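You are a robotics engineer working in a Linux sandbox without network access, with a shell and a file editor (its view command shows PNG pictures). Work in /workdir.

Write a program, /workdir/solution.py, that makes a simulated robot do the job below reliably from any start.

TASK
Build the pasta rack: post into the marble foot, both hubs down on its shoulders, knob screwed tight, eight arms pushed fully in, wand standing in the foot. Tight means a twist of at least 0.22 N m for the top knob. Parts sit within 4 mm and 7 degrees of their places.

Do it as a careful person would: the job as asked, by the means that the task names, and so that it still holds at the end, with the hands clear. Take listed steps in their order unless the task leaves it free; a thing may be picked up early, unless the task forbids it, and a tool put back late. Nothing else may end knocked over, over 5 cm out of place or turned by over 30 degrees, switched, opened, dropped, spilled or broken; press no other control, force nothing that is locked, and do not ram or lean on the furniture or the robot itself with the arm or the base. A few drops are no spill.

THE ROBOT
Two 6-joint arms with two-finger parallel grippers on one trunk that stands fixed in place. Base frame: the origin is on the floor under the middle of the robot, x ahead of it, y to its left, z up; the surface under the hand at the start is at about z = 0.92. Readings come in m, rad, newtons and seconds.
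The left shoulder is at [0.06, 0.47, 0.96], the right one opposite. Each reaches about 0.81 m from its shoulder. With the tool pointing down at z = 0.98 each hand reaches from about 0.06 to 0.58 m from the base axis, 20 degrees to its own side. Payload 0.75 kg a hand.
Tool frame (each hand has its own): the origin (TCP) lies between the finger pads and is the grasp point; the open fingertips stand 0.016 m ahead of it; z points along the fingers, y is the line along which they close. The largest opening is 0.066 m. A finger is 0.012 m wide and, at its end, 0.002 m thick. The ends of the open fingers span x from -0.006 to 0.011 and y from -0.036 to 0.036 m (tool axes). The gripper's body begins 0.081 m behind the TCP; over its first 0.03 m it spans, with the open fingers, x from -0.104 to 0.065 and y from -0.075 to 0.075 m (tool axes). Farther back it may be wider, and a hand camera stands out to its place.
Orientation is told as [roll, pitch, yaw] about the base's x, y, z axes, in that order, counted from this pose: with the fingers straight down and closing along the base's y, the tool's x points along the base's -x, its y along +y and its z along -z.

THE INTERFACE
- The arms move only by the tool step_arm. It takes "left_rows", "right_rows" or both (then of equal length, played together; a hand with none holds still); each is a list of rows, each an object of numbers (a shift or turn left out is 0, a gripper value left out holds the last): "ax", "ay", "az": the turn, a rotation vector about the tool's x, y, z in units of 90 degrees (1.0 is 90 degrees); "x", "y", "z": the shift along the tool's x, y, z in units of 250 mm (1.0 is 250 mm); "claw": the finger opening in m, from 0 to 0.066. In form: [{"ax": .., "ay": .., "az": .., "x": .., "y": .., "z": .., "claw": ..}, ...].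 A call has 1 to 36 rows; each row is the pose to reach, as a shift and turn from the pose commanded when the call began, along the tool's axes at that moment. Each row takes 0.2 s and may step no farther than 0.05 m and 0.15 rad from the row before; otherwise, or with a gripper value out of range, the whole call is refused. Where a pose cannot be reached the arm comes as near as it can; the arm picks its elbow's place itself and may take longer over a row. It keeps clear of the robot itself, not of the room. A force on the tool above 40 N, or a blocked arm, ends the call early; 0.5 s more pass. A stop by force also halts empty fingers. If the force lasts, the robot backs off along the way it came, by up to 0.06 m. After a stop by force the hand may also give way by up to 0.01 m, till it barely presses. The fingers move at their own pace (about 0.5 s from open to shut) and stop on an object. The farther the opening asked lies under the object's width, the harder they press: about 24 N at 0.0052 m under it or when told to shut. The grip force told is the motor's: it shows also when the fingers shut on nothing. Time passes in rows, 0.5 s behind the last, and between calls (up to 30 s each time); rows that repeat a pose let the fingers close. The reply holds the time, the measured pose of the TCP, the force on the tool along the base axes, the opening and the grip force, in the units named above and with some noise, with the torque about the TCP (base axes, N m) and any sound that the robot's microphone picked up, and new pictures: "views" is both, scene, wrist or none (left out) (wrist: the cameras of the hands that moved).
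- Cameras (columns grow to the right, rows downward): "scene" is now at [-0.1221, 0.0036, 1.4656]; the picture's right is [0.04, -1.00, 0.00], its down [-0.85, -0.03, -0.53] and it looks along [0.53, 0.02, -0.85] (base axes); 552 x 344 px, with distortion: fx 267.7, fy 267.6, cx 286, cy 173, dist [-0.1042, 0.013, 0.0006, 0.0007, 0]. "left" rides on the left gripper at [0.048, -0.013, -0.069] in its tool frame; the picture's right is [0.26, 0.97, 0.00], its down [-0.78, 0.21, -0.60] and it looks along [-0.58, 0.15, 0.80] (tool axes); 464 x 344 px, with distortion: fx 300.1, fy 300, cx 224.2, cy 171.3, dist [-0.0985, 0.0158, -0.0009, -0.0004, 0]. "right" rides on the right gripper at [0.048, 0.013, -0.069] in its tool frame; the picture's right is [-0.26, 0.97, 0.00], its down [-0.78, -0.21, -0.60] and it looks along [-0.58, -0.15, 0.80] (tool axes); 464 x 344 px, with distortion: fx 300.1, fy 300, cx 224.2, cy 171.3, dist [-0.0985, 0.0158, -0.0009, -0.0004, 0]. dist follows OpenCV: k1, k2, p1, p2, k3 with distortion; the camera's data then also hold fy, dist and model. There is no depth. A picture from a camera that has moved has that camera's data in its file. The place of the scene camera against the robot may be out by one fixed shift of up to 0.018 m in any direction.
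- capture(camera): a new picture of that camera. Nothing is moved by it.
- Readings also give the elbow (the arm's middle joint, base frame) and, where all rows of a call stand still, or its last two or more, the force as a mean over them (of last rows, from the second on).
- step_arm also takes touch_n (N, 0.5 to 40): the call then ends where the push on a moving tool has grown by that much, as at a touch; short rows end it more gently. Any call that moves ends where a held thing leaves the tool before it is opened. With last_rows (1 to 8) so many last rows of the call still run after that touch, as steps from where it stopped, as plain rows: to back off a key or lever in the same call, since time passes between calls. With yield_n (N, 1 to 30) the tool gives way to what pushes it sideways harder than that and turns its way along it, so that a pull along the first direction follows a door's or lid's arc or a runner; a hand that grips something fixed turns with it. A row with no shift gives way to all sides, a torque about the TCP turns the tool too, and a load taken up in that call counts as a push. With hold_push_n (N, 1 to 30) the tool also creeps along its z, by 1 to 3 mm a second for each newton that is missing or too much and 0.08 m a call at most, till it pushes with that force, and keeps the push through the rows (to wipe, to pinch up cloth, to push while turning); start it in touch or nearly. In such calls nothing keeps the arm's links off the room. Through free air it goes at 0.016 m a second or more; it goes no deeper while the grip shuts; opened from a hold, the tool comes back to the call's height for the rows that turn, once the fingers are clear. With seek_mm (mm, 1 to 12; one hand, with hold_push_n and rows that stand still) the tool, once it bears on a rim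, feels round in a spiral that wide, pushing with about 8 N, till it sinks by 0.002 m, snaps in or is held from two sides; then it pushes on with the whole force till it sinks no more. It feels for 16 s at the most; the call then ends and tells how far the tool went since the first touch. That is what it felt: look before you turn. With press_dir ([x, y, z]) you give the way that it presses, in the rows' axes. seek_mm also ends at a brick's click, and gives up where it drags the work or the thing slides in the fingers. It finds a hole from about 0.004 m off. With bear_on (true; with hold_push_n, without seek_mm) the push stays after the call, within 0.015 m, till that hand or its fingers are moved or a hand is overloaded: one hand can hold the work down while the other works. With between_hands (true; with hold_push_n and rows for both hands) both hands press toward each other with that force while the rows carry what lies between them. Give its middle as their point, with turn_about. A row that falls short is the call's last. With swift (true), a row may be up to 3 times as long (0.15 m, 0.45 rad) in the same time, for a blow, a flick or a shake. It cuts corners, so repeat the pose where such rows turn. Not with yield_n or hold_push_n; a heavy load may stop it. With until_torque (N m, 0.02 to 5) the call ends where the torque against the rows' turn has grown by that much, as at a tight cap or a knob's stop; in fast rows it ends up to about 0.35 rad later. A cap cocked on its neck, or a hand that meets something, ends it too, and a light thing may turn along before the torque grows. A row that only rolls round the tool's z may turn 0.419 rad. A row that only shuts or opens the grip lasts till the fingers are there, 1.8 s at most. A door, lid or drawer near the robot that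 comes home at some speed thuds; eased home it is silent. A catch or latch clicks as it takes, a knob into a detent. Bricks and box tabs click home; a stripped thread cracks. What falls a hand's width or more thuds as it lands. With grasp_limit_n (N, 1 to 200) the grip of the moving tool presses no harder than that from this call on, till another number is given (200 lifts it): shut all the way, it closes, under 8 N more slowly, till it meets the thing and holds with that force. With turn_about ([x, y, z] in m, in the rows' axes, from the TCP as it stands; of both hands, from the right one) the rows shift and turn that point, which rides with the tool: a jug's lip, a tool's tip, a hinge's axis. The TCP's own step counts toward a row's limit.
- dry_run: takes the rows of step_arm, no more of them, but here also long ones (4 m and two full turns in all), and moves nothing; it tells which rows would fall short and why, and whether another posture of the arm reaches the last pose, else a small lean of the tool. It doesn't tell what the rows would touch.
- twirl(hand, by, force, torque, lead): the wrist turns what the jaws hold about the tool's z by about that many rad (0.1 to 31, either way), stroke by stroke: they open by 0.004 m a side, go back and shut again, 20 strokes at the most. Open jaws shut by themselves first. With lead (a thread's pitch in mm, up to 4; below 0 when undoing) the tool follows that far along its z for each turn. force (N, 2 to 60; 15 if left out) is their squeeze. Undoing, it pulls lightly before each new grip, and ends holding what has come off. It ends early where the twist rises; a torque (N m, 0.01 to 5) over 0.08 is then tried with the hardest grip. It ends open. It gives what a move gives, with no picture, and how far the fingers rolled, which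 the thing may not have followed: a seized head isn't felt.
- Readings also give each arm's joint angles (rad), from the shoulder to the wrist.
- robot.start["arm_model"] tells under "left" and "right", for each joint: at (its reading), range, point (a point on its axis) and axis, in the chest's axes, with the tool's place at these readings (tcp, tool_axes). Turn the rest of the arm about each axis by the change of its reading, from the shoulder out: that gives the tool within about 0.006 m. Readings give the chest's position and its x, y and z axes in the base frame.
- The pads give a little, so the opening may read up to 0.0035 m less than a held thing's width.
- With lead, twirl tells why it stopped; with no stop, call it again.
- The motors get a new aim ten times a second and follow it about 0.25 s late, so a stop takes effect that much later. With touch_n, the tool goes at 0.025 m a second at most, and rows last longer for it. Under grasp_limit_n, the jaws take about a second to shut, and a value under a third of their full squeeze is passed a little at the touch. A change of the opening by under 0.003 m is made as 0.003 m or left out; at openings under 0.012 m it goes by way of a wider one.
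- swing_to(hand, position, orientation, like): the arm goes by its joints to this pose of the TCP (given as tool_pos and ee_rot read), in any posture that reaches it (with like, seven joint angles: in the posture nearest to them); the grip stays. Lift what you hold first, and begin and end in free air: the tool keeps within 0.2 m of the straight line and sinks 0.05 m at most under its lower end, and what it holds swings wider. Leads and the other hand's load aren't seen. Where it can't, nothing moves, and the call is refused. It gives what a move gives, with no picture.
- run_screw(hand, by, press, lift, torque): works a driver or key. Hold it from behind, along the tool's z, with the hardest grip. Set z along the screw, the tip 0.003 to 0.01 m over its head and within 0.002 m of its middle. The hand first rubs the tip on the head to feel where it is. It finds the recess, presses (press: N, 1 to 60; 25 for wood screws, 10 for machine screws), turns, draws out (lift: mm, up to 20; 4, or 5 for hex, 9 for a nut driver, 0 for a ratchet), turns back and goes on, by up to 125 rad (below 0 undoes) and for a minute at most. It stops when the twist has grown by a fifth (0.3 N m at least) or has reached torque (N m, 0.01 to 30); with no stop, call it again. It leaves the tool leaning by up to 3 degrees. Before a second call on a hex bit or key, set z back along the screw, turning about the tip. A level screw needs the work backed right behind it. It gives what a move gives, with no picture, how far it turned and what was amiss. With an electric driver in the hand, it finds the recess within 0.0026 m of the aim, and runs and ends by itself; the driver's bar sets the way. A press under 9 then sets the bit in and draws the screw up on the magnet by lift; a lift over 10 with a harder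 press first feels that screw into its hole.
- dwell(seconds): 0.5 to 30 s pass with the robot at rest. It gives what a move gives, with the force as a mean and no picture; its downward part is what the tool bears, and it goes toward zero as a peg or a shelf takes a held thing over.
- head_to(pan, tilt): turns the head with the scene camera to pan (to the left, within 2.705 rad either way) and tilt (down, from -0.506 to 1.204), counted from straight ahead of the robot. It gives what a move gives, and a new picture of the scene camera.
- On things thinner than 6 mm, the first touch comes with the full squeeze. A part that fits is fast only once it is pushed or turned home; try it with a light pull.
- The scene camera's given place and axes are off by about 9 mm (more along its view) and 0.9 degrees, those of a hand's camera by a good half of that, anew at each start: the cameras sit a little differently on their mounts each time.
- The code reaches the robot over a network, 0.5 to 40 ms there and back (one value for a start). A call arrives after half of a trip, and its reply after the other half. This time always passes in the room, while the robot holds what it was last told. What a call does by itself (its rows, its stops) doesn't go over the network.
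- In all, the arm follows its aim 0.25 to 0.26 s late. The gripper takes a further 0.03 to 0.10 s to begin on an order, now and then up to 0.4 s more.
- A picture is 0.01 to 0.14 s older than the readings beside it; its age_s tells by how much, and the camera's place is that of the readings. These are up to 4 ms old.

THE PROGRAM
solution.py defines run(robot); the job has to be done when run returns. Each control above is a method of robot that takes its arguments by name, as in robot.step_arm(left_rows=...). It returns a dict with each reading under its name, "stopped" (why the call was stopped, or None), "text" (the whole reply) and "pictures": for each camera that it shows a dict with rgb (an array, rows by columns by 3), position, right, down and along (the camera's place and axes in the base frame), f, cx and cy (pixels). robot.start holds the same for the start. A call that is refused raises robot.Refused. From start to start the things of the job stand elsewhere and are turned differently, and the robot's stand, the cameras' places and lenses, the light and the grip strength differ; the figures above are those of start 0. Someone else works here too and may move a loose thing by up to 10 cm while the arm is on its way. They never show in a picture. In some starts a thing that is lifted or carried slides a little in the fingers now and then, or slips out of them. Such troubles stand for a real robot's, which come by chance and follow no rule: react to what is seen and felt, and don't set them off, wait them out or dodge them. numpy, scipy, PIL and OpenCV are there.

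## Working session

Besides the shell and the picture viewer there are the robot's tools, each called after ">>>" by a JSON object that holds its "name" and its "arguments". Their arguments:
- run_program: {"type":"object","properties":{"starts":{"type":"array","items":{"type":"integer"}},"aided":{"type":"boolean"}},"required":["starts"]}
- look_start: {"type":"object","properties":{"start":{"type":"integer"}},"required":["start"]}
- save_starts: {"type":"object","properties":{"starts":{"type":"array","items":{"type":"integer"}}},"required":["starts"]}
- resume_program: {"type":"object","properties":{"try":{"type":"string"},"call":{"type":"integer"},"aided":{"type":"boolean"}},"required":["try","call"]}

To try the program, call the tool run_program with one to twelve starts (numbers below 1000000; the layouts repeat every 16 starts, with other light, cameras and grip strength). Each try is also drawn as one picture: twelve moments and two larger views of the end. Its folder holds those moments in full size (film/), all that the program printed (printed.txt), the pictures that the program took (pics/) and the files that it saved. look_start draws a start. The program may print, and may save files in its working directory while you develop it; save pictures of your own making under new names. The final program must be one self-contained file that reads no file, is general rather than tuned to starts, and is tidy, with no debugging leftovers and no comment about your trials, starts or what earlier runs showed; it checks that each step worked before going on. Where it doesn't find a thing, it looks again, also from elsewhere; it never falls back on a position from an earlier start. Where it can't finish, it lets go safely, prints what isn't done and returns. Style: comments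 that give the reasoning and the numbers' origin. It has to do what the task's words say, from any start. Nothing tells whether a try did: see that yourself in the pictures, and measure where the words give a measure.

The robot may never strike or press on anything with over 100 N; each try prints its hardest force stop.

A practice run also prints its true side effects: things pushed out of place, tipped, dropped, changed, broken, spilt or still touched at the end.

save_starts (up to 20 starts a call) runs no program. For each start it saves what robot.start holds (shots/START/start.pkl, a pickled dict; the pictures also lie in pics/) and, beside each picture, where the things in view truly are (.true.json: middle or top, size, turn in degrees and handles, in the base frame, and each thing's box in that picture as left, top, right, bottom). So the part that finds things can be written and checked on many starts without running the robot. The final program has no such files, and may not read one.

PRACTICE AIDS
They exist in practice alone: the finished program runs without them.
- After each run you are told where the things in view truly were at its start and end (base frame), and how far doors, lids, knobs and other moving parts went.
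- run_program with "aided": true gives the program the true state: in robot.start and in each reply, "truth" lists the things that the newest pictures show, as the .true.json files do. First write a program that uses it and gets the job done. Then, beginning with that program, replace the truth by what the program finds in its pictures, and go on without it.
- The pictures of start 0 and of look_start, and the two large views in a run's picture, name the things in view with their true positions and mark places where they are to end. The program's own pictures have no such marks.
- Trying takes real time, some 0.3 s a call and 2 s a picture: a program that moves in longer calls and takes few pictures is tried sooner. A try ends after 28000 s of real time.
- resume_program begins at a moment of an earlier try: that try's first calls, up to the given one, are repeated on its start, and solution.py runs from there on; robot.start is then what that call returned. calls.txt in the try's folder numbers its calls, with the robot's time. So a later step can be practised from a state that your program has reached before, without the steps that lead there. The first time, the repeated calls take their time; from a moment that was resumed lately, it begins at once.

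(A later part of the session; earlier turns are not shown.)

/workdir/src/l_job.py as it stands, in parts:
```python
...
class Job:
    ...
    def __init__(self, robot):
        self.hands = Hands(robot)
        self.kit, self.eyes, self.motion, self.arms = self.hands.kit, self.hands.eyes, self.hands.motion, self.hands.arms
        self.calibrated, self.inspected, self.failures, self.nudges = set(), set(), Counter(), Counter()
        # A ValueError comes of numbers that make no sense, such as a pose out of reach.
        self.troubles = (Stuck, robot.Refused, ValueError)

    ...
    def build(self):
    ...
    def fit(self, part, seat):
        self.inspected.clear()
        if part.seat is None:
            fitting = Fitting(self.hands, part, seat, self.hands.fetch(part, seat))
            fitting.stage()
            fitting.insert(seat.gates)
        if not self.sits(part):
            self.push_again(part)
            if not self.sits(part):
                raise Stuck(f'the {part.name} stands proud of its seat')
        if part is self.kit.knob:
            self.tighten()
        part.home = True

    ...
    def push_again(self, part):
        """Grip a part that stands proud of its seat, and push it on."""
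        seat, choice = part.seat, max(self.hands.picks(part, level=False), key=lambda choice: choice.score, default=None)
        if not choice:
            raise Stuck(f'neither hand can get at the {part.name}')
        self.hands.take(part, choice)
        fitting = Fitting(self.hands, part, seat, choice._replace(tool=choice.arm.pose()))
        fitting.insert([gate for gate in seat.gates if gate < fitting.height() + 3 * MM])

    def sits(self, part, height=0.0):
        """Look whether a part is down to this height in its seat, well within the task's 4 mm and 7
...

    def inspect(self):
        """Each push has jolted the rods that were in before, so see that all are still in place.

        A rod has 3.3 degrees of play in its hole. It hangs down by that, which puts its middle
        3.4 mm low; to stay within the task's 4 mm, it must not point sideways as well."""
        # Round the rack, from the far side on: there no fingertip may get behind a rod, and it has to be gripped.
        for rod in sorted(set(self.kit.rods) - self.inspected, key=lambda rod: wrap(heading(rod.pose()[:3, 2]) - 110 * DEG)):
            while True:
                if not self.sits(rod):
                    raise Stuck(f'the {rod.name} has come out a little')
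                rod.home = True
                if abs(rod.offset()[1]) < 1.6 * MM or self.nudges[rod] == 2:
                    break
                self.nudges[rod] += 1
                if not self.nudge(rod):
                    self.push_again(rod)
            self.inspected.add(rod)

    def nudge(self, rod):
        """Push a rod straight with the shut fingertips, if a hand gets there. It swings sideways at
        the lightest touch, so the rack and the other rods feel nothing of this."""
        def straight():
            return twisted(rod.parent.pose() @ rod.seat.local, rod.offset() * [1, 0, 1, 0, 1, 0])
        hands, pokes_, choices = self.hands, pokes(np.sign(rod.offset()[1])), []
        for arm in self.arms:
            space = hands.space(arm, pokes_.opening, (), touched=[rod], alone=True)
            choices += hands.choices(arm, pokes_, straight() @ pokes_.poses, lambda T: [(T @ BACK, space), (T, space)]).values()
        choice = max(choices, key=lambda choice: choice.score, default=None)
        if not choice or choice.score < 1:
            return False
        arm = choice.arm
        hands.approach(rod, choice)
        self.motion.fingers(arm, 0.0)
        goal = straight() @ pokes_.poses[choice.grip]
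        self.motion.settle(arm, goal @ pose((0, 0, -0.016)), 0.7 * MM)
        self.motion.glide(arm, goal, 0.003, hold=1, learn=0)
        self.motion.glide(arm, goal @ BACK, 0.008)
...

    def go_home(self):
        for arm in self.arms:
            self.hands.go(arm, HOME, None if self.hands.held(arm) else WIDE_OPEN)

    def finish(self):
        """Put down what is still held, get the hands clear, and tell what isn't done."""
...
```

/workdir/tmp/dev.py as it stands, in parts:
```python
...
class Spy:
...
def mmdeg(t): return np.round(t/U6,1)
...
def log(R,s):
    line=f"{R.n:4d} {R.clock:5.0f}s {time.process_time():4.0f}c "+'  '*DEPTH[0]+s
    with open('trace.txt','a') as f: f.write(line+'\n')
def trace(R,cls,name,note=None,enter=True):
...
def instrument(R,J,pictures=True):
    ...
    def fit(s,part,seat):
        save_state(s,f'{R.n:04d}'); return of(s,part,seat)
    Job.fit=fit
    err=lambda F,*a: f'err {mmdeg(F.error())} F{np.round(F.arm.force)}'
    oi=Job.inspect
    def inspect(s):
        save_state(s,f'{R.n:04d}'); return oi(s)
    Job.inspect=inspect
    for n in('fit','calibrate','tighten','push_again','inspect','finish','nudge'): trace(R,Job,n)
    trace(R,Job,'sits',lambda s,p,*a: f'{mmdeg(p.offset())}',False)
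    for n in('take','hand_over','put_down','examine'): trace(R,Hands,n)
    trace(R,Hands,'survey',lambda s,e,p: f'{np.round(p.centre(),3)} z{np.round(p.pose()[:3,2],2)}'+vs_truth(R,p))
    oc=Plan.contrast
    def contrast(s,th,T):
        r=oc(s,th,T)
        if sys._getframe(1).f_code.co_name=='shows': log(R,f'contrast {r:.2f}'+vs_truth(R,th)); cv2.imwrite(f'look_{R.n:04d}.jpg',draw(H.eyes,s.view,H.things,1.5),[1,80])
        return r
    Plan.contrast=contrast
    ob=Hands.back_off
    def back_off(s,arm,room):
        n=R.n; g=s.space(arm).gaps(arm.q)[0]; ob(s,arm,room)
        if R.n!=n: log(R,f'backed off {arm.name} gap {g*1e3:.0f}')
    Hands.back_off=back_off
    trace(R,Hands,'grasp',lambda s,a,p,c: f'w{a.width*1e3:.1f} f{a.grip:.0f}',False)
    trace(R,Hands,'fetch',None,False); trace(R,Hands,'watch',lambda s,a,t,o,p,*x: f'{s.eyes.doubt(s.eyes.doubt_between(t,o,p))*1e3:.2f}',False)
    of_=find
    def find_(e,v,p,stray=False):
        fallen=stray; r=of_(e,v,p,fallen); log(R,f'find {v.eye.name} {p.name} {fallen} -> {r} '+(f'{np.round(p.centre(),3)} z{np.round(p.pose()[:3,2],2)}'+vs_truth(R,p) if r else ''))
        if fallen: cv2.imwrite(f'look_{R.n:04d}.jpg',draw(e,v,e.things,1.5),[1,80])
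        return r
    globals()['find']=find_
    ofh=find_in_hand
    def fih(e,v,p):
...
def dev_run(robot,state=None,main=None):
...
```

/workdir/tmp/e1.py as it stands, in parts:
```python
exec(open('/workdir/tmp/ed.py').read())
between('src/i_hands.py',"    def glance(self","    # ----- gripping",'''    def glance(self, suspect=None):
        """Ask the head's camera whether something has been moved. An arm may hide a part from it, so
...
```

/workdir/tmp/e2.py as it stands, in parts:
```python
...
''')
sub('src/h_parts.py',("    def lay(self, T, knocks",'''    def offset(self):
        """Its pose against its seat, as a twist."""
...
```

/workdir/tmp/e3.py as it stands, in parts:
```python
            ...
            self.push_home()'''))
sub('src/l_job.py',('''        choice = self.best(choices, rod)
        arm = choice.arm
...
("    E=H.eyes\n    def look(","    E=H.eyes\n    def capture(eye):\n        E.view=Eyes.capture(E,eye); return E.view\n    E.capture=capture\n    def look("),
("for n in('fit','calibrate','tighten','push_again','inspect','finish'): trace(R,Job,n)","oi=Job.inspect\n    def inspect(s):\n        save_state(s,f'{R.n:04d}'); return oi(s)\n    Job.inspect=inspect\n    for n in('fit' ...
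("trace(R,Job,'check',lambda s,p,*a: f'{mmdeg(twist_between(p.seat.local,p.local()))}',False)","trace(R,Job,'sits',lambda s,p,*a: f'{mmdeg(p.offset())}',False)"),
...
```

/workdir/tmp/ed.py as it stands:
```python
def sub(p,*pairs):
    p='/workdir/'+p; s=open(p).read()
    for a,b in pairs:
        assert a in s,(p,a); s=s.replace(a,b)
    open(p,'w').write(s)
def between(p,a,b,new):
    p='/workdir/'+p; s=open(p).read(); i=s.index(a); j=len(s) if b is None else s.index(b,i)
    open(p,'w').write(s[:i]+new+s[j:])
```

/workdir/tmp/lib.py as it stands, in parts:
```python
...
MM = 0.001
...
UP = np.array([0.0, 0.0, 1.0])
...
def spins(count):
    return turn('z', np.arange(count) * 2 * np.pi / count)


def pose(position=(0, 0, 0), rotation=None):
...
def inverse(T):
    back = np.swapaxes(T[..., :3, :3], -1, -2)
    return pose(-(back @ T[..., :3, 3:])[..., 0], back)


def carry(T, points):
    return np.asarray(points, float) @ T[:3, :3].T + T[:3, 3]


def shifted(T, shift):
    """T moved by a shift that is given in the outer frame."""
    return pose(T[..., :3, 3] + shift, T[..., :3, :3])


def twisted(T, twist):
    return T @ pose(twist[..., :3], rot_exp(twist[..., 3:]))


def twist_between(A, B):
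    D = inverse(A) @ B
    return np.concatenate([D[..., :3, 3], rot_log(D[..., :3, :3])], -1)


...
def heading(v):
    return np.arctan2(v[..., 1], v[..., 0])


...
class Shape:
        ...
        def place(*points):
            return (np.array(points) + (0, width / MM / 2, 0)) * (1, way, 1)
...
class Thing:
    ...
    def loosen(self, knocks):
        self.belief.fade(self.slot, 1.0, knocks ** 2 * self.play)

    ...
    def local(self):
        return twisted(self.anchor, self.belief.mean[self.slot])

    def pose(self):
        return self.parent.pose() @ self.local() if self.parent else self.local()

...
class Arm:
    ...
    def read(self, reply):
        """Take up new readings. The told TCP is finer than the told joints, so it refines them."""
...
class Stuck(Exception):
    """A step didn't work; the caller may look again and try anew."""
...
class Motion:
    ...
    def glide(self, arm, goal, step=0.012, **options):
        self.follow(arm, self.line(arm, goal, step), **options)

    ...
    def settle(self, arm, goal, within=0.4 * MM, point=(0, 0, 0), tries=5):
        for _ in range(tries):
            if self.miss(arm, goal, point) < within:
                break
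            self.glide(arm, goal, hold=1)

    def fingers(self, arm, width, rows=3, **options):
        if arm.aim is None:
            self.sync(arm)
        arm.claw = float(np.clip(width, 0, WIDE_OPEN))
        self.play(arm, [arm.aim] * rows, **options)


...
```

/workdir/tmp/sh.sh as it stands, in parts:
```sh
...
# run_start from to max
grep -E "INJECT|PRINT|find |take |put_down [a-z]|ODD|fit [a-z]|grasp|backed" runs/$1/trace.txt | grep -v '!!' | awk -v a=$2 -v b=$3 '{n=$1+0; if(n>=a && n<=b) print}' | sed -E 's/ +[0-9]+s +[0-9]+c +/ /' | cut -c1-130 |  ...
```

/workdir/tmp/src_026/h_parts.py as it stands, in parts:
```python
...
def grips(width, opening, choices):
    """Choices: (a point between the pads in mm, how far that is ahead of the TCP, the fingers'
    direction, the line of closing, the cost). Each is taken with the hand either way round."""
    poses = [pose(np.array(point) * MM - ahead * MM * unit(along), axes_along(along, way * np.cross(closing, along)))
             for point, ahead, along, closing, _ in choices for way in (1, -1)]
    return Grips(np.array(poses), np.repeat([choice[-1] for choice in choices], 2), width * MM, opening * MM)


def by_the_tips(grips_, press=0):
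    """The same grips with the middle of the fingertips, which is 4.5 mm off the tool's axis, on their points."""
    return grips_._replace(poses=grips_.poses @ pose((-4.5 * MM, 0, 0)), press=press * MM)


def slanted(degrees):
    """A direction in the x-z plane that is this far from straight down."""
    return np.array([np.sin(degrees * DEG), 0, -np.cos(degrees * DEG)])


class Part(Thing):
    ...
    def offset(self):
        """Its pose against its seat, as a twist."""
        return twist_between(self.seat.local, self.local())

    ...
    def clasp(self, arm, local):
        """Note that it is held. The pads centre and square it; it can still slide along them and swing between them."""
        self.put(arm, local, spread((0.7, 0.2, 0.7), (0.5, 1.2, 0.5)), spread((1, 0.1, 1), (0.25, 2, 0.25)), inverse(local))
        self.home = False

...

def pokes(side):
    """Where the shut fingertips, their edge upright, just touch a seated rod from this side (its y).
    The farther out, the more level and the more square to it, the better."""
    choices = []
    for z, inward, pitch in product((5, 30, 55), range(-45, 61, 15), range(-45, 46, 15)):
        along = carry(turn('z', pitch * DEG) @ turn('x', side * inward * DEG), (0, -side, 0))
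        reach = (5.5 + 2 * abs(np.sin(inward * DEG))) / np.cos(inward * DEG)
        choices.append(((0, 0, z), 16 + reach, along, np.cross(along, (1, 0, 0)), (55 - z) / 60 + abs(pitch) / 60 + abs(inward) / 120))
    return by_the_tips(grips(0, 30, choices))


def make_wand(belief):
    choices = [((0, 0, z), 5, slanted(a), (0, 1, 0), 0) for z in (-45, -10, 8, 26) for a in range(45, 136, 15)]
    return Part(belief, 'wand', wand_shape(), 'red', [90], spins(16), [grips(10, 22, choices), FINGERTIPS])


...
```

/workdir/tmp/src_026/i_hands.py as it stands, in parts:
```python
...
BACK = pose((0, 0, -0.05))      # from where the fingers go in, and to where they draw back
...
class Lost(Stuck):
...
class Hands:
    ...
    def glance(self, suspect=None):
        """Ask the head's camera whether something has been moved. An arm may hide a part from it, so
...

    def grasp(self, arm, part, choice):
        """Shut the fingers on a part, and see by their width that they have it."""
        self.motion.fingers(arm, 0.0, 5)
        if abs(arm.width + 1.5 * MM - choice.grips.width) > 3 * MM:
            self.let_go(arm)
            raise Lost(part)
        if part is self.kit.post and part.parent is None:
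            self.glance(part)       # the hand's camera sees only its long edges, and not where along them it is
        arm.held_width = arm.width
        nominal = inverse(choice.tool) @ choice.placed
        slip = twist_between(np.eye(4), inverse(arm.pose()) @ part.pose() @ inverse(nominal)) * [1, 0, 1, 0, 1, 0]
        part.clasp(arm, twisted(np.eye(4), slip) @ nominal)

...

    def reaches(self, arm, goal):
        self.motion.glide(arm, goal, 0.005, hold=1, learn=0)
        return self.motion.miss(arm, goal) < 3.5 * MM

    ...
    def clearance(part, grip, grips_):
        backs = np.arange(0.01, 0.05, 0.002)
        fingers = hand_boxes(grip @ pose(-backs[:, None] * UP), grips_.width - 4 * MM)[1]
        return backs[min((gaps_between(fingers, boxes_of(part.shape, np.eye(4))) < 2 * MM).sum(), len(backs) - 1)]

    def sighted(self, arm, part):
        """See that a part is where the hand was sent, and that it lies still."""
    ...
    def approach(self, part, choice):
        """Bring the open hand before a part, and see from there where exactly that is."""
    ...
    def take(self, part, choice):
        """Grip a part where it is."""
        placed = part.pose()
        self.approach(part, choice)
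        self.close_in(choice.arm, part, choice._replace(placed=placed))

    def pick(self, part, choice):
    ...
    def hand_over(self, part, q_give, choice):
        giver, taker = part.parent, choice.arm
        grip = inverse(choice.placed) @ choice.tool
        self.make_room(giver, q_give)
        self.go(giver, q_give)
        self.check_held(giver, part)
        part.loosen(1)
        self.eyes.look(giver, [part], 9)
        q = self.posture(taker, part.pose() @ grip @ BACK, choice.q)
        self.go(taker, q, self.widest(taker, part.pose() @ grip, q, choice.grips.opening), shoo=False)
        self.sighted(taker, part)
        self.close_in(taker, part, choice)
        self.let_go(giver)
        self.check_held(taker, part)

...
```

```bash
cd /workdir; cat tmp/fin.py; python3 tmp/fin.py 026; grep -h "SHORT" runs/026_*/trace.txt | cut -c1-330 | head -20
```

```text
import json,sys,glob,re,numpy as np
for f in sorted(glob.glob(f'/workdir/runs/{sys.argv[1]}_start*/truth.jsonl'),key=lambda f:int(re.search(r'start(\d+)',f)[1])):
    n,ts=json.loads(open(f).read().splitlines()[-1])
    hubs=[t for t in ts if 'hub' in t[0]]; out=[]
    for t in ts:
        if t[0]=='rack arm' and t[1][2]>1.1 and hubs:
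            h=min(hubs,key=lambda h:abs(h[1][2]-t[1][2])); d=(np.array(t[1])-h[1])*1e3
            a=(np.degrees(np.arctan2(d[1],d[0]))-h[2]+45)%90-45
            out.append(f'{h[0][0]}{np.hypot(*d[:2]):.0f}/{np.radians(a)*82.5:+.1f}/{d[2]:.0f}/y{(t[2]-h[2]+45)%90-45:+.0f}')
    print(re.search(r'start(\d+)',f)[1],[h[3] for h in hubs],' '.join(sorted(out)))
54 [0, 180] d82/+1.5/-3/y+1 d82/-1.3/-3/y-1 d83/-0.5/-3/y+0 d84/+0.2/-4/y+0 p82/+1.2/-3/y+1 p82/-1.8/-3/y-2 p83/-1.7/-4/y-1 p84/-2.7/-3/y-2
58 [0, 0] d82/-1.5/-3/y-1 d83/+0.6/-3/y-1 d83/-0.1/-3/y+0 d83/-0.8/-3/y-1 p83/+0.1/-3/y+0 p83/+0.1/-3/y+0 p83/-0.9/-3/y+0 p84/+1.0/-4/y+0
64 [180, 0] d82/+1.4/-3/y+1 d83/+0.5/-3/y+1 d83/-0.4/-3/y+0 d83/-1.7/-4/y-1 p82/+0.3/-3/y-1 p83/+0.1/-4/y+0 p83/+3.2/-4/y+2 p83/-0.9/-4/y-1
65 [0, 180] d82/+0.9/-3/y+0 d83/-1.3/-3/y-1 d83/-1.6/-3/y-1 d84/-0.7/-4/y-1 p82/-0.6/-2/y+0 p83/+0.8/-3/y+0 p83/+0.8/-3/y+1 p83/-0.1/-3/y+0
66 [0, 0] d82/-2.8/-3/y-2 d83/+0.2/-3/y+0 d83/+0.2/-3/y+0 d83/-0.4/-3/y+0 p82/+1.1/-4/y+1 p82/+2.1/-3/y+1 p83/+1.2/-3/y+1 p83/+2.2/-3/y+1
67 [0, 0] d82/-1.5/-2/y-1 d83/+0.6/-4/y+1 d83/-1.5/-3/y-1 d83/-2.2/-3/y-2 p82/+0.3/-3/y+0 p83/+0.2/-3/y+0 p83/-0.8/-4/y+0 p83/-0.8/-4/y+0
68 [0, 0] d83/+1.2/-3/y+1 d83/-0.2/-3/y+0 d83/-0.2/-3/y-1 d84/+0.4/-3/y+0 p83/-1.0/-3/y-1 p83/-1.0/-3/y-1 p83/-1.0/-3/y-1 p83/-2.9/-3/y-3
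69 [180, 0] d82/+0.5/-3/y+0 d83/+0.9/-4/y+0 d83/+1.8/-3/y+2 d83/-0.4/-3/y+0 p82/+1.4/-3/y+1 p83/+0.9/-3/y+1 p83/+0.9/-3/y+1 p84/-0.4/-3/y+0
70 [0, 0] d82/+0.1/-3/y+0 d83/-0.5/-3/y+0 d83/-0.5/-3/y-1 p82/+1.2/-4/y+1 p83/+1.2/-4/y+1 p83/-0.7/-2/y-1
71 [180, 0] d83/+0.4/-4/y+0 d83/+2.6/-3/y+2 d83/-2.4/-3/y-2 d84/-4.0/-4/y-4 p82/+0.5/-3/y+1 p82/-3.6/-3/y-3 p83/+0.3/-3/y+0 p83/-0.7/-3/y+0
72 [180, 0] d82/+1.7/-4/y+2 d83/-0.1/-3/y+0 d83/-1.5/-3/y-1 d83/-1.5/-4/y-1 p83/+0.6/-3/y+1 p83/+0.6/-3/y+1 p83/+0.6/-4/y+0 p83/+1.9/-2/y+2
73 [0, 180] d82/+0.7/-3/y+0 d82/-1.2/-2/y-1 d84/+0.5/-3/y+0 d84/+1.4/-3/y+1 p83/+0.8/-3/y+0 p83/-0.1/-3/y+0 p83/-3.2/-3/y-2
 759  1269s   94c       SHORT left hand out of reach, approached as far as the arm can: row 17 (row 17: the arm can't take that pose from this posture; short by 0.005 m and 0.017 rad) | [[1.007, 0.073, 0.0, 0.983, 0.298, 0.023, -1.529], [0.604, -0.264, 0.0, 1.702, 0.682, 1.246, -1.527]]
1458  2569s  224c       SHORT right hand out of reach, approached as far as the arm can: row 15 (row 15: the arm can't take that pose from this posture; short by 0.005 m and 0.017 rad) | [[1.389, -0.236, 0.0, 2.178, 0.78, -0.489, 2.503], [1.086, -0.698, 0.0, 1.166, -0.244, 1.038, -2.073]]
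```

```bash
cd /workdir; n=$(grep -n "PRINT Setback" runs/026_start65/trace.txt | head -1 | cut -d: -f1); awk -v n=$n 'NR>n-25' runs/026_start65/trace.txt | grep -v "fingers:\|look \|creep\|line_up" | sed -E 's/ +[0-9]+s +[0-9]+c / /' | cut -c1-150 | head -120
```

```text
 725   push_home 
 735     height_in_picture  -> 0.3m err [-0.2  0.2 -3.2  0.1  0.1 -0. ] F[-5.  5. -3.]
 736   push_home -> None err [ 0.1  1.3 -0.5  0.1  0.1  0.5] F[ 9. -8.  3.]
 743     watch left rod 1 pale hub [0.46 0.07 1.16] 0.7m -> [rod 1 pale hub] 1.38
 743   sits rod 1 -> True [2.  0.3 0.6 0.1 2.  0. ]
 745 fit rod 2 @dark hub:21
 745     take rod 2 <right w10 g8 s2.4>
 755       grasp right rod 2 <right w10 g8 s2.4> -> None w9.4 f33
 756     hand_over rod 2 [ 0.6  -0.26  1.7   0.69  1.25 -1.53] <left w10 g19 s2.6>
 759       SHORT left hand out of reach, approached as far as the arm can: row 17 (row 17: the arm can't take that pose from this posture; short by 0.
 759     hand_over !! the left arm was stopped: out of reach
 759   fetch !! the left arm was stopped: out of reach
 759 fit !! the left arm was stopped: out of reach
 759 PRINT Setback: the left arm was stopped: out of reach.
 761 fit rod 2 @dark hub:21
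 761     hand_over rod 2 [ 0.37  0.06  2.09 -1.6  -1.26 -0.04] <left w10 g18 s2.7>
 775       grasp left rod 2 <left w10 g18 s2.7> -> None w9.4 f33
 777   fetch rod 2 @dark hub:21 -> <left w9 g0 s2.4> 
 777   stage 
 786     watch right rod 2 dark hub [0.47 0.01 1.23] 0.9m -> [dark hub rod 2] 0.78
 786   stage -> None err [-1.5 -0.4 40.7 -0.2 -0.4 -0.1] F[-5.  3. -2.]
 786   enter 19.3m
 793     watch right rod 2 dark hub [0.46 0.01 1.23] 0.7m -> [dark hub rod 2] 0.72
 802     height_in_picture  -> 11.9m err [ 0.8  0.2 11.2 -0.1  0.3  0. ] F[-10.   8.  -6.]
 802   enter -> None err [ 0.8  0.2 11.2 -0.1  0.3  0. ] F[-10.   8.  -6.]
 802   push_home 
 809     height_in_picture  -> 1.2m err [-0.3  0.3 -4.7  0.1 -0.  -0.2] F[15. -9.  9.]
 810   push_home -> None err [-0.1  1.3 -1.5  0.1  0.2  0.1] F[-13.   9. -10.]
 817     watch left rod 2 dark hub [0.5  0.02 1.23] 0.7m -> [dark hub rod 2] 1.31
 817   sits rod 2 -> True [ 3.  -0.4  0.8  0.3  3.  -0. ]
 819 fit rod 3 @dark hub:110
 819     take rod 3 <right w10 g19 s2.4>
 831       grasp right rod 3 <right w10 g19 s2.4> -> None w7.3 f33
 832   fetch rod 3 @dark hub:110 -> <right w7 g0 s2.4> 
 832   stage 
 839     watch left rod 3 dark hub [0.41 0.04 1.23] 0.9m -> [dark hub rod 3] 0.67
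 839   stage -> None err [ 2.1  0.6 39.2  0.5 -0.4  0.3] F[-2. -7. -0.]
 839   enter 19.3m
 849     watch left rod 3 dark hub [0.41 0.03 1.23] 0.7m -> [dark hub rod 3] 0.68
 862     height_in_picture  -> 12.1m err [-0.2  0.3 11.9 -0.  -0.3  0. ] F[ 5. 14.  0.]
 862   enter -> None err [-0.2  0.3 11.9 -0.  -0.3  0. ] F[ 5. 14.  0.]
 862   push_home 
 867     height_in_picture  -> 0.8m err [-0.3  0.6 -4.1 -0.2  0.  -0. ] F[ 4. 14.  1.]
 868   push_home -> None err [-0.1  1.1 -2.3  0.1  0.1 -0.1] F[ -4. -12.  -1.]
 874     watch left rod 3 dark hub [0.4  0.07 1.23] 0.7m -> [dark hub rod 3] 1.29
 874   sits rod 3 -> True [ 2.2 -0.   0.6  0.1  2.2 -0. ]
 876 fit rod 4 @pale hub:-24
 876     take rod 4 <right w10 g19 s2.4>
 894       grasp right rod 4 <right w10 g19 s2.4> -> None w9.4 f33
 895   fetch rod 4 @pale hub:-24 -> <right w9 g0 s2.3> 
 895   stage 
 902     watch left rod 4 pale hub [ 0.47 -0.03  1.16] 0.9m -> [pale hub rod 4] 0.77
 902   stage -> None err [-1.1 -0.  40.9  0.3 -0.9  0.1] F[-6. -4. -2.]
 902   enter 19.3m
 912     watch left rod 4 pale hub [ 0.46 -0.02  1.16] 0.7m -> [pale hub rod 4] 0.77
 930     height_in_picture  -> 12.7m err [-0.2 -0.6 12.2  0.1 -0.2 -0. ] F[12.  9.  4.]
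 930   enter -> None err [-0.2 -0.6 12.2  0.1 -0.2 -0. ] F[12.  9.  4.]
 930   push_home 
 935     height_in_picture  -> 1.3m err [-0.7 -0.2 -4.6 -0.3 -0.1 -0.1] F[13.  7.  4.]
 936   push_home -> None err [-0.7  1.3 -1.4  0.1 -0.2  0.1] F[-11.  -7.  -5.]
 945     watch right rod 4 pale hub [ 0.5  -0.04  1.16] 0.7m -> [pale hub rod 4] 1.28
 945   sits rod 4 -> True [ 2.1 -0.4  0.2  0.5  2.2 -0. ]
 947 fit rod 5 @pale hub:156
 947     take rod 5 <right w10 g38 s2.5>
 965       grasp right rod 5 <right w10 g38 s2.5> -> None w9.4 f33
 966   fetch rod 5 @pale hub:156 -> <right w9 g0 s2.5> 
 966   stage 
 974     watch left rod 5 pale hub [0.38 0.02 1.16] 0.9m -> [pale hub rod 5] 0.73
 974   stage -> None err [-1.7 -1.5 37.9  0.3 -0.4 -0.4] F[-2. -2.  1.]
 974   enter 19.3m
 989     watch left rod 5 pale hub [0.39 0.01 1.16] 0.7m -> [pale hub rod 5] 0.63
1004     height_in_picture  -> 11.2m err [ 0.5  0.6 11.2  0.  -0.   0.1] F[-5. -7. -1.]
1004   enter -> None err [ 0.5  0.6 11.2  0.  -0.   0.1] F[-5. -7. -1.]
1004   push_home 
1009     height_in_picture  -> 1.8m err [-1.3  0.9 -3.   0.2  0.2 -0.3] F[-6. -6.  0.]
1011     height_in_picture  -> 0.8m err [-0.8  0.  -5.9 -0.3  0.3  0.2] F[-8. -7. -2.]
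1012   push_home -> None err [ 0.4 -0.1 -0.8  0.   0.1 -0.1] F[2. 3. 5.]
1018     watch left rod 5 pale hub [0.35 0.03 1.16] 0.7m -> [pale hub rod 5] 1.28
1018   sits rod 5 -> True [ 3.3  3.2  0.4 -3.2  3.6 -0. ]
1020 fit rod 6 @dark hub:-69
1020     take rod 6 <right w10 g28 s2.4>
1032       grasp right rod 6 <right w10 g28 s2.4> -> None w7.3 f33
1033   fetch rod 6 @dark hub:-69 -> <right w7 g0 s2.4> 
1033   stage 
1043     watch left rod 6 dark hub [ 0.44 -0.05  1.23] 0.9m -> [dark hub rod 6] 0.83
1043   stage -> None err [-2.3 -0.2 37.3  0.1  0.1  0.3] F[-2. -1.  1.]
1043   enter 19.3m
1049     watch left rod 6 dark hub [ 0.44 -0.04  1.23] 0.7m -> [dark hub rod 6] 0.83
1057     height_in_picture  -> 11.5m err [ 0.3  0.7 11.3  0.1  0.5 -0.3] F[7. 7. 3.]
1057   enter -> None err [ 0.3  0.7 11.3  0.1  0.5 -0.3] F[7. 7. 3.]
1057   push_home 
1062     height_in_picture  -> 0.5m err [-0.7  0.3 -3.5 -0.   0.4 -0.1] F[-2. -8. -3.]
1063   push_home -> None err [ 0.1  0.3 -1.8  0.  -0.2  0.2] F[5. 9. 5.]
1070     watch right rod 6 dark hub [ 0.45 -0.08  1.23] 0.7m -> [dark hub rod 6] 1.40
1070   sits rod 6 -> True [ 2.5  0.   0.5 -0.2  2.6  0. ]
1072 fit rod 7 @dark hub:-160
1072     take rod 7 <right w10 g38 s2.4>
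1084       grasp right rod 7 <right w10 g38 s2.4> -> None w7.3 f33
1085   fetch rod 7 @dark hub:-160 -> <right w7 g0 s2.3> 
1085   stage 
1094     watch left rod 7 dark hub [ 0.38 -0.02  1.23] 0.9m -> [dark hub rod 7] 0.75
1094   stage -> None err [-2.5  4.1 37.9  1.   0.9  0.5] F[-3. -0. -1.]
1094   enter 19.3m
1104     watch left rod 7 dark hub [ 0.39 -0.02  1.23] 0.7m -> [dark hub rod 7] 0.65
1117     height_in_picture  -> 18.8m err [-0.9 -0.  11.9 -0.2  0.1 -0.1] F[-8. -5. -2.]
1135     watch left rod 7 dark hub [ 0.39 -0.02  1.23] 0.7m -> [dark hub rod 7] 0.70
1154     height_in_picture  -> 11.9m err [-0.4 -0.1 12.  -0.2 -0.   0. ] F[-8. -6. -4.]
1154   enter -> None err [-0.4 -0.1 12.  -0.2 -0.   0. ] F[-8. -6. -4.]
1154   push_home 
1160     height_in_picture  -> 1.3m err [-1.   0.8 -4.3  0.   0.   0. ] F[-9. -7. -5.]
1161   push_home -> None err [-0.9  1.4 -1.3  0.2 -0.1  0.1] F[11.  7.  2.]
1168     watch right rod 7 dark hub [ 0.35 -0.03  1.23] 0.7m -> [dark hub rod 7] 1.26
1168   sits rod 7 -> True [ 2.   0.7  0.7 -0.4  2.3  0. ]
1170 fit rod 8 @pale hub:-113
1170     take rod 8 <right w10 g49 s2.5>
1184       grasp right rod 8 <right w10 g49 s2.5> -> None w7.0 f34
1185   fetch rod 8 @pale hub:-113 -> <right w7 g0 s1.7> 
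1185   stage 
1196     watch left rod 8 pale hub [ 0.4  -0.05  1.16] 0.9m -> [rod 8 pale hub] 0.83
1196   stage -> None err [-0.9  1.5 40.5  1.7  0.9 -0.5] F[-1. -2.  0.]
```

```bash
cd /workdir; for s in 71 68 64; do echo "== $s"; n=$(grep -n " inspect" runs/026_start$s/trace.txt | head -1 | cut -d: -f1); awk -v n=$n 'NR>=n' runs/026_start$s/trace.txt | grep -E "sits|nudge|push_again|PRINT|grasp" | sed -E 's/ +[0-9]+s +[0-9]+c / /' | cut -c1-110 | head -40; done
```

```text
== 71
1228   sits rod 4 -> True [ 3.1  2.2  0.8 -2.1  3.2  0. ]
1228   nudge rod 4
1228   push_again rod 4
1238       grasp right rod 4 <right w10 g37 s2.9> -> None w8.6 f25
1260   sits rod 4 -> True [ 2.   2.6  0.7 -2.8  2.3 -0. ]
1260   nudge rod 4
1260   push_again rod 4
1269       grasp right rod 4 <right w10 g47 s3.0> -> None w9.0 f25
1289   sits rod 4 -> True [ 2.9 -2.1  2.1  2.2  3.  -0. ]
1293   sits rod 2 -> True [ 3.2 -0.3  0.6  0.1  3.1 -0. ]
1297   sits rod 1 -> True [ 2.8 -2.4  1.1  2.5  3.  -0. ]
1297   nudge rod 1
1297   push_again rod 1
1307       grasp left rod 1 <left w10 g33 s2.9> -> None w9.4 f24
1331   sits rod 1 -> True [ 2.7  0.3  0.7 -0.2  2.9  0. ]
1335   sits rod 3 -> True [ 3.6 -3.2  0.9  3.3  3.5  0. ]
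1335   nudge rod 3
1354   sits rod 3 -> True [ 3.3 -3.5  0.6  3.4  3.4  0. ]
1354   nudge rod 3
1371   sits rod 3 -> True [ 3.4 -2.8 -0.   3.   3.4 -0. ]
1375   sits rod 5 -> True [ 2.9  1.6  1.  -1.7  3.1  0. ]
1379   sits rod 7 -> True [ 3.5  2.   0.6 -2.1  3.4  0. ]
1379   nudge rod 7
1397   sits rod 7 -> True [ 3.4 -2.2  1.6  2.2  3.2  0. ]
1397   nudge rod 7
1415   sits rod 7 -> True [ 3.3 -0.4  1.8  0.4  3.1  0. ]
1421   sits rod 8 -> True [ 3.5 -2.2  1.8  2.3  3.5  0. ]
1421   nudge rod 8
1439   sits rod 8 -> True [ 3.3 -2.7  0.9  2.6  3.3 -0. ]
1439   nudge rod 8
1457   sits rod 8 -> True [ 3.1 -2.1  1.1  2.1  3.3  0. ]
1458   sits !! the right arm was stopped: out of reach
1458 PRINT Setback: the right arm was stopped: out of reach.
1468   sits rod 6 -> True [ 3.2  0.2  0.8 -0.1  3.1 -0. ]
1475   sits rod 4 -> True [ 3.4 -2.9  2.3  3.1  3.5  0. ]
1483   sits rod 2 -> True [ 3.2 -0.1  0.6 -0.   3.1  0. ]
1487   sits rod 1 -> True [ 3.1  0.4  0.6 -0.2  3.2  0. ]
1491   sits rod 3 -> True [ 3.5 -3.1  0.7  3.2  3.4  0. ]
1495   sits rod 5 -> True [ 3.   1.5  1.3 -1.5  3.2 -0. ]
1499   sits rod 7 -> True [ 3.2  1.4  1.  -1.3  3.3  0. ]
== 68
1202   sits rod 4 -> True [ 3.2 -0.1  0.7 -0.   3.3 -0. ]
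1207   sits rod 2 -> True [ 3.  -1.9  1.   1.9  3.1  0. ]
1207   nudge rod 2
1224   sits rod 2 -> True [ 3.  -0.9  2.5  0.7  2.9 -0. ]
1228   sits rod 1 -> True [ 3.2  1.3  1.3 -1.3  3.3  0. ]
1232   sits rod 3 -> True [ 3.5 -2.9  1.1  3.   3.3  0. ]
1232   nudge rod 3
1247   sits rod 3 -> True [ 2.6 -2.3  0.9  2.5  2.7  0. ]
1247   nudge rod 3
1263   sits rod 3 -> True [ 3.6 -2.6  1.3  2.8  3.4  0. ]
1267   sits rod 5 -> True [ 3.1 -1.1  1.   1.2  3.2 -0. ]
1274   sits rod 7 -> True [ 3.1  2.4  0.8 -2.7  3.1  0. ]
1274   nudge rod 7
1299   sits rod 7 -> True [ 3.2 -0.2  0.5  0.2  3.3  0. ]
1304   sits rod 8 -> True [ 3.   0.5  1.1 -0.4  3.2  0. ]
1310   sits rod 6 -> True [ 3.  -0.4  0.6  0.5  3.2 -0. ]
1315 PRINT calls 1315 pictures 224 sim 2514s cpu 217s wall 3376s
== 64
1104   sits rod 4 -> True [ 4.   0.7  1.6 -1.1  4.3  0. ]
1109   sits rod 2 -> True [ 3.8 -0.4  1.   0.3  3.6  0. ]
1113   sits rod 1 -> True [ 3.3 -1.1  1.1  1.1  3.5  0. ]
1117   sits rod 3 -> True [ 3.5 -0.5  1.3  0.8  3.2 -0. ]
1121   sits rod 5 -> True [ 2.7  0.1  1.1 -0.5  2.8  0. ]
1125   sits rod 7 -> True [ 3.3  1.5  0.5 -1.3  3.4  0. ]
1129   sits rod 8 -> True [ 3.4 -2.8  0.8  2.9  3.4 -0. ]
1129   nudge rod 8
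1148   sits rod 8 -> True [ 2.7  0.5  1.3 -0.6  2.8  0. ]
1152   sits rod 6 -> True [ 3.1  1.9  1.1 -1.7  3.3 -0. ]
1152   nudge rod 6
1152   push_again rod 6
1162       grasp right rod 6 <right w10 g20 s3.0> -> None w9.3 f33
1186   sits rod 6 -> True [ 3.2 -0.   1.   0.2  3.3  0. ]
1191 PRINT calls 1191 pictures 205 sim 2145s cpu 197s wall 2983s
```

```bash
cd /workdir; s=65; n=$(grep -n " inspect" runs/026_start$s/trace.txt | head -1 | cut -d: -f1); awk -v n=$n 'NR>=n' runs/026_start$s/trace.txt | grep -E "sits|nudge|push_again|PRINT|grasp|height_in" | sed -E 's/ +[0-9]+s +[0-9]+c / /' | cut -c1-110 | head -70
```

```text
1313   sits rod 6 -> True [ 3.2  1.6  1.4 -2.   3.4  0. ]
1313   nudge rod 6
1313   push_again rod 6
1323       grasp right rod 6 <right w10 g40 s2.9> -> None w9.6 f33
1337       height_in_picture  -> 0.8m err [-0.2 -0.8 -4.8 -0.   0.5 -0.5] F[-6. -4. -3.]
1345   sits rod 6 -> True [ 2.6  0.   1.7 -0.   3.  -0. ]
1350   sits rod 4 -> True [ 2.9  1.5  0.8 -1.4  3.2 -0. ]
1354   sits rod 2 -> True [ 3.3 -1.7  0.7  1.8  3.5  0. ]
1354   nudge rod 2
1354   push_again rod 2
1354   push_again !! neither hand can get at the rod 2
1354 PRINT Setback: neither hand can get at the rod 2.
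1360   sits rod 2 -> True [ 3.4 -1.8  0.8  1.8  3.5  0. ]
1360   nudge rod 2
1360   push_again rod 2
1360   push_again !! neither hand can get at the rod 2
1360 PRINT Setback: neither hand can get at the rod 2.
1366   sits rod 2 -> True [ 3.4 -1.5  1.   1.5  3.4  0. ]
1370   sits rod 1 -> True [ 3.3 -2.5  1.3  2.6  3.1 -0. ]
1370   nudge rod 1
1370   push_again rod 1
1380       grasp left rod 1 <left w10 g43 s3.6> -> None w9.1 f33
1398       height_in_picture  -> 0.7m err [ 0.1  1.2 -3.3  0.2 -0.2 -0.4] F[ 8. -4. -3.]
1413   sits rod 1 -> False [ 4.9  6.5  8.9 -6.1  4.7  0. ]
1413 PRINT Setback: the rod 1 has come out a little.
1425   sits rod 1 -> False [ 5.7  6.8  8.7 -6.2  5.7  0. ]
1425   push_again rod 1
1436       grasp left rod 1 <left w10 g40 s2.9> -> None w9.6 f33
1444     height_in_picture  -> 9.0m err [-2.   0.6  9.1 -5.9  5.5 -0. ] F[ 2. -1.  0.]
1457   sits rod 1 -> False [ 6.6  6.3  8.9 -6.1  6.9  0. ]
1457 PRINT Setback: the rod 1 stands proud of its seat.
1469   sits rod 1 -> False [ 6.2  3.4  7.9 -3.3  6.1 -0. ]
1469   push_again rod 1
1477       grasp left rod 1 <left w10 g40 s3.1> -> None w9.6 f34
1484     height_in_picture  -> 9.2m err [-0.7 -0.3  9.3 -6.9  6.3 -0.9] F[-2.  2.  0.]
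1497   sits rod 1 -> False [ 5.9  7.   8.4 -6.5  6.5  0. ]
1497 PRINT Setback: the rod 1 stands proud of its seat.
1509   sits rod 1 -> False [ 5.4  5.7  9.4 -5.8  5.2  0. ]
1509   push_again rod 1
1519       grasp left rod 1 <left w10 g20 s3.5> -> None w9.4 f33
1530     height_in_picture  -> 10.3m err [-0.2 -1.  10.5 -6.2  5.6 -0.7] F[0. 1. 3.]
1531   push_again !! the rod 1 has turned in the fingers
1531 PRINT Setback: the rod 1 has turned in the fingers.
1558     height_in_picture  -> 11.6m err [ 0.5 -0.5 12.   0.   0.2  0.2] F[-7.  5.  2.]
1567     height_in_picture  -> 0.7m err [-0.9  0.4 -3.6  0.   0.2 -0.1] F[-2.  2. -5.]
1575   sits rod 1 -> True [ 2.1  0.5  1.  -0.5  2.1 -0. ]
1582   sits rod 6 -> True [ 3.2 -0.6  0.8  0.7  3.2  0. ]
1591   sits rod 4 -> True [ 2.3 -0.2  0.4  0.3  2.5  0. ]
1595   sits rod 2 -> True [ 3.4 -1.2  0.9  1.4  3.5  0. ]
1599   sits rod 1 -> True [ 2.3 -0.1  1.3 -0.   2.4  0. ]
1603   sits rod 3 -> True [ 3.4 -2.7  0.1  2.6  3.3 -0. ]
1603   nudge rod 3
1621   sits rod 3 -> True [ 3.3 -1.   1.1  1.   3.2 -0. ]
1625   sits rod 5 -> True [ 3.3  2.8  0.7 -2.6  3.4 -0. ]
1625   nudge rod 5
1642   sits rod 5 -> True [ 3.   0.4  1.  -0.4  3.1 -0. ]
1647   sits rod 7 -> True [ 3.4 -1.3  1.5  1.3  3.5 -0. ]
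1651   sits rod 8 -> True [ 3.5  2.7  1.  -2.8  3.3 -0. ]
1651   nudge rod 8
1668   sits rod 8 -> True [ 3.2  2.   0.7 -2.1  3.4 -0. ]
1668   nudge rod 8
1686   sits rod 8 -> True [ 2.6 -0.1  0.5  0.1  2.9  0. ]
1690 PRINT calls 1690 pictures 312 sim 3026s cpu 313s wall 4167s
```

```bash
cd /workdir; cat tmp/ed.py; sed -n 175,215p tmp/dev.py | cut -c1-220; ls runs/026_start71/state_12* runs/026_start68/state_1[12]* runs/026_start65/state_13*
```

```text
def sub(p,*pairs):
    p='/workdir/'+p; s=open(p).read()
    for a,b in pairs:
        assert a in s,(p,a); s=s.replace(a,b)
    open(p,'w').write(s)
def between(p,a,b,new):
    p='/workdir/'+p; s=open(p).read(); i=s.index(a); j=len(s) if b is None else s.index(b,i)
    open(p,'w').write(s[:i]+new+s[j:])
    Eyes.measure=measure
LASTFIT=[]
def vs_truth(R,part):
    c=[np.array(t['centre']) for t in R.truth if 'centre' in t and t.get('name')==TRUE.get(part.name,'rack arm')]
    if not c or not part.known: return ''
    at=carry(part.pose(),part.middle+(0.0175*UP if part.name=='foot' else 0)); d=min((at-x for x in c),key=norm)
    return f' | {part.name} off {np.round(d/MM).astype(int)}'
def dev_run(robot,state=None,main=None):
    R=Spy(robot); J=Job(R)
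    if state: load_state(J,state)
    instrument(R,J)
    class T(ValueError): pass
    ob=J.build
    def prn(*a):
        import traceback; e=sys.exc_info()[1]
        if e is not None and not isinstance(e,Stuck): log(R,'ODD '+traceback.format_exc())
        log(R,'PRINT '+' '.join(map(str,a))); __builtins__['print'](*[str(x)[:110] for x in a]) if isinstance(__builtins__,dict) else __builtins__.print(*[str(x)[:110] for x in a])
    globals()['print']=prn
    try:
        if main: main(R,J)
        else: J.build(); J.finish()
    except Exception as e:
        import traceback; log(R,'CRASH '+traceback.format_exc()); print('CRASH',repr(e)[:150])
    finally:
        print(f'calls {R.n} pictures {R.pics} sim {R.clock:.0f}s cpu {time.process_time():.0f}s wall {time.time()-T0:.0f}s')
runs/026_start65/state_1307.pkl
runs/026_start65/state_1356.pkl
runs/026_start65/state_1362.pkl
runs/026_start68/state_1115.pkl
runs/026_start68/state_1155.pkl
runs/026_start68/state_1196.pkl
runs/026_start71/state_1222.pkl
```

```bash
cd /workdir; python3 - <<'E'
exec(open('tmp/ed.py').read())
between('src/h_parts.py','def pokes(side):','def make_wand','''# For setting a seated rod straight, from any side; the farther out, the less an error turns it.
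PINCHES = grips(10, 28, [((0, 0, z), 5, slanted(a), (0, 1, 0), (55 - z) / 80 + abs(90 - a) / 200)
                         for z in (5, 30, 55) for a in range(15, 151, 15)])


''')
sub('src/h_parts.py',('''def by_the_tips(grips_, press=0):
    """The same grips with the middle of the fingertips, which is 4.5 mm off the tool's axis, on their points."""
''','''def by_the_tips(grips_, press):
    """The same grips with the middle of the fingertips, which is 4.5 mm off the tool's axis, on their points."""
'''))
between('src/i_hands.py','    def grasp(self, arm, part, choice):','    def reaches(','''    def grasp(self, part, choice):
        """Shut the fingers that are round a part, and see by their width that they have it."""
        arm = choice.arm
        self.motion.fingers(arm, 0.0, 5)
        if abs(arm.width + 1.5 * MM - choice.grips.width) > 3 * MM:
            self.let_go(arm)
            raise Lost(part)
        if part is self.kit.post and part.parent is None:
            self.glance(part)       # the hand's camera sees only its long edges, and not where along them it is
        arm.held_width = arm.width
        part.clasp(arm, self.between_pads(part, choice))

    @staticmethod
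    def between_pads(part, choice):
        """A part's pose in the tool's axes, once the pads have centred and squared it."""
        nominal = inverse(choice.tool) @ choice.placed
        slip = twist_between(np.eye(4), inverse(choice.arm.pose()) @ part.pose() @ inverse(nominal)) * [1, 0, 1, 0, 1, 0]
        return twisted(np.eye(4), slip) @ nominal

    def close_in(self, part, choice):
        """From its stand-off, bring the open fingers round a part, as that is seen on the way.
        Gives the choice, moved to where the part was found to be."""
        arm, grip = choice.arm, inverse(choice.placed) @ choice.tool
        arm.claw = arm.opening = choice.grips.opening
        snug = choice.grips.opening - choice.grips.width < 4 * MM
        for attempt in range(4):
            # Just short of where the fingertips come level with the part.
            short = pose((0, 0, -self.clearance(part, grip, choice.grips)))
            self.motion.glide(arm, part.pose() @ grip @ short)
            if snug or attempt:
                self.sighted(arm, part)
            self.motion.settle(arm, part.pose() @ grip @ short, 0.4 * MM if snug else 1.2 * MM, tries=7)
            # In two halves, so that a fingertip that lands on the part doesn't press hard.
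            goal = part.pose() @ grip
            if all(self.reaches(arm, T) for T in (goal @ pose(short[:3, 3] / 2), goal)):
                self.motion.settle(arm, goal, 1.2 * MM, tries=2)
                if choice.grips.press:
                    self.motion.glide(arm, goal @ pose(choice.grips.press * UP), 0.003, hold=1, learn=0)
                return choice._replace(placed=part.pose(), tool=goal)
            self.motion.glide(arm, part.pose() @ grip @ short @ pose((0, 0, -0.005)), learn=0)
            part.loosen(2)
        raise Lost(part)

''')
sub('src/i_hands.py',('''        self.close_in(choice.arm, part, choice._replace(placed=placed))
''','''        self.grasp(part, self.close_in(part, choice._replace(placed=placed)))
'''),('''        self.close_in(taker, part, choice)
''','''        self.grasp(part, self.close_in(part, choice))
'''))
between('src/l_job.py','    def inspect(self):','    def go_home(','''    def inspect(self):
        """Each push has jolted the rods that were in before, so see that all are still in place.

        A rod has 3.3 degrees of play in its hole. It hangs down by that, which puts its middle
        3.4 mm low; to stay within the task's 4 mm, it must not point sideways as well."""
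        touched = True
        while touched:
            touched = False
            for rod in sorted(self.kit.rods, key=lambda rod: heading(rod.pose()[:3, 2])):
                if not self.sits(rod):
                    raise Stuck(f'the {rod.name} has come out a little')
                rod.home = True
                if abs(rod.offset()[1]) > 1.5 * MM and self.straightened[rod] < 3:
                    self.straightened[rod] += 1
                    touched |= self.straighten(rod)

    def straighten(self, rod):
        """Pinch a seated rod lightly and swing it straight; gives whether a hand gets there. It is
        kept within its play all along, so that the rack isn't rocked and the other rods stay as they are."""
        hands, placed, choices = self.hands, rod.pose(), []
        for arm in self.arms:
            space = hands.space(arm, PINCHES.opening, (), touched=[rod], alone=True)
            tools = shifted(placed @ spins(24)[:, None] @ PINCHES.poses, 2.5 * MM * UP)     # a rod can only give upwards
            choices += hands.choices(arm, PINCHES, tools, lambda T: [(T @ BACK, space), (T, space)]).values()
        choice = max(choices, key=lambda choice: choice.score, default=None)
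        if not choice:
            return False
        hands.approach(rod, choice)
        choice = hands.close_in(rod, choice._replace(placed=placed))
        self.motion.fingers(choice.arm, 9.5 * MM, 4)        # 1.5 mm under its width, for some 5 N
        straight = twisted(rod.parent.pose() @ rod.seat.local, rod.offset() * [1, 0, 0, 0, 1, 0])
        self.motion.settle(choice.arm, straight @ inverse(hands.between_pads(rod, choice)), 0.6 * MM)
        hands.let_go(choice.arm)
        return True

''')
sub('src/l_job.py',('''        self.calibrated, self.inspected, self.failures, self.nudges = set(), set(), Counter(), Counter()
''','''        self.calibrated, self.failures, self.straightened = set(), Counter(), Counter()
'''),('''        self.inspected.clear()
''',''),('''choice._replace(tool=choice.arm.pose()))''','''choice._replace(tool=seat.parent.pose() @ seat.local @ inverse(part.local())))'''))
sub('tmp/dev.py',("'finish','nudge')","'finish','straighten')"),("lambda s,a,p,c: f'w{a.width*1e3:.1f} f{a.grip:.0f}'","lambda s,p,c: f'w{c.arm.width*1e3:.1f} f{c.arm.grip:.0f}'"),
 ("    trace(R,Hands,'fetch',None,False);","    trace(R,Hands,'close_in',lambda s,p,c: (f'in rod: at {np.round(carry(inverse(p.pose()),c.arm.pose()[:3,3])/MM)} along {np.round(c.arm.pose()[:3,2]@p.pose()[:3,:3],1)} closing z {c.arm.pose()[2,1]:.1f} off {mmdeg(p.offset())}' if p.seat else ''),False)\n    trace(R,Hands,'fetch',None,False);"))
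E
cat > tmp/r1.py <<'E'
def run(robot):
    def main(R,J):
        H=J.hands; ol=Hands.let_go
        def let_go(s,arm):
            log(R,f'let_go w{arm.width*1e3:.1f} f{arm.grip:.1f}'); ol(s,arm)
        Hands.let_go=let_go
        J.build(); J.finish()
    dev_run(robot,'/workdir/runs/026_start71/state_1222.pkl',main)
E
python3 build.py r1; grep -n "1222\|1223" runs/026_start71/calls.txt; grep -n "push_again" -A10 src/l_job.py | sed -n 14,26p
```

```text
697:697 1222.2 s step_arm
698:698 1222.2 s capture
699:699 1223.9 s step_arm
1222:1222 2105.8 s step_arm
1223:1223 2114.2 s step_arm
196-        """Grip a part that stands proud of its seat, and push it on."""
197-        seat, choice = part.seat, max(self.hands.picks(part, level=False), key=lambda choice: choice.score, default=None)
198-        if not choice:
199-            raise Stuck(f'neither hand can get at the {part.name}')
200-        self.hands.take(part, choice)
201-        fitting = Fitting(self.hands, part, seat, choice._replace(tool=seat.parent.pose() @ seat.local @ inverse(part.local())))
202-        fitting.insert([gate for gate in seat.gates if gate < fitting.height() + 3 * MM])
203-
204-    def sits(self, part, height=0.0):
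205-        """Look whether a part is down to this height in its seat, well within the task's 4 mm and 7
```

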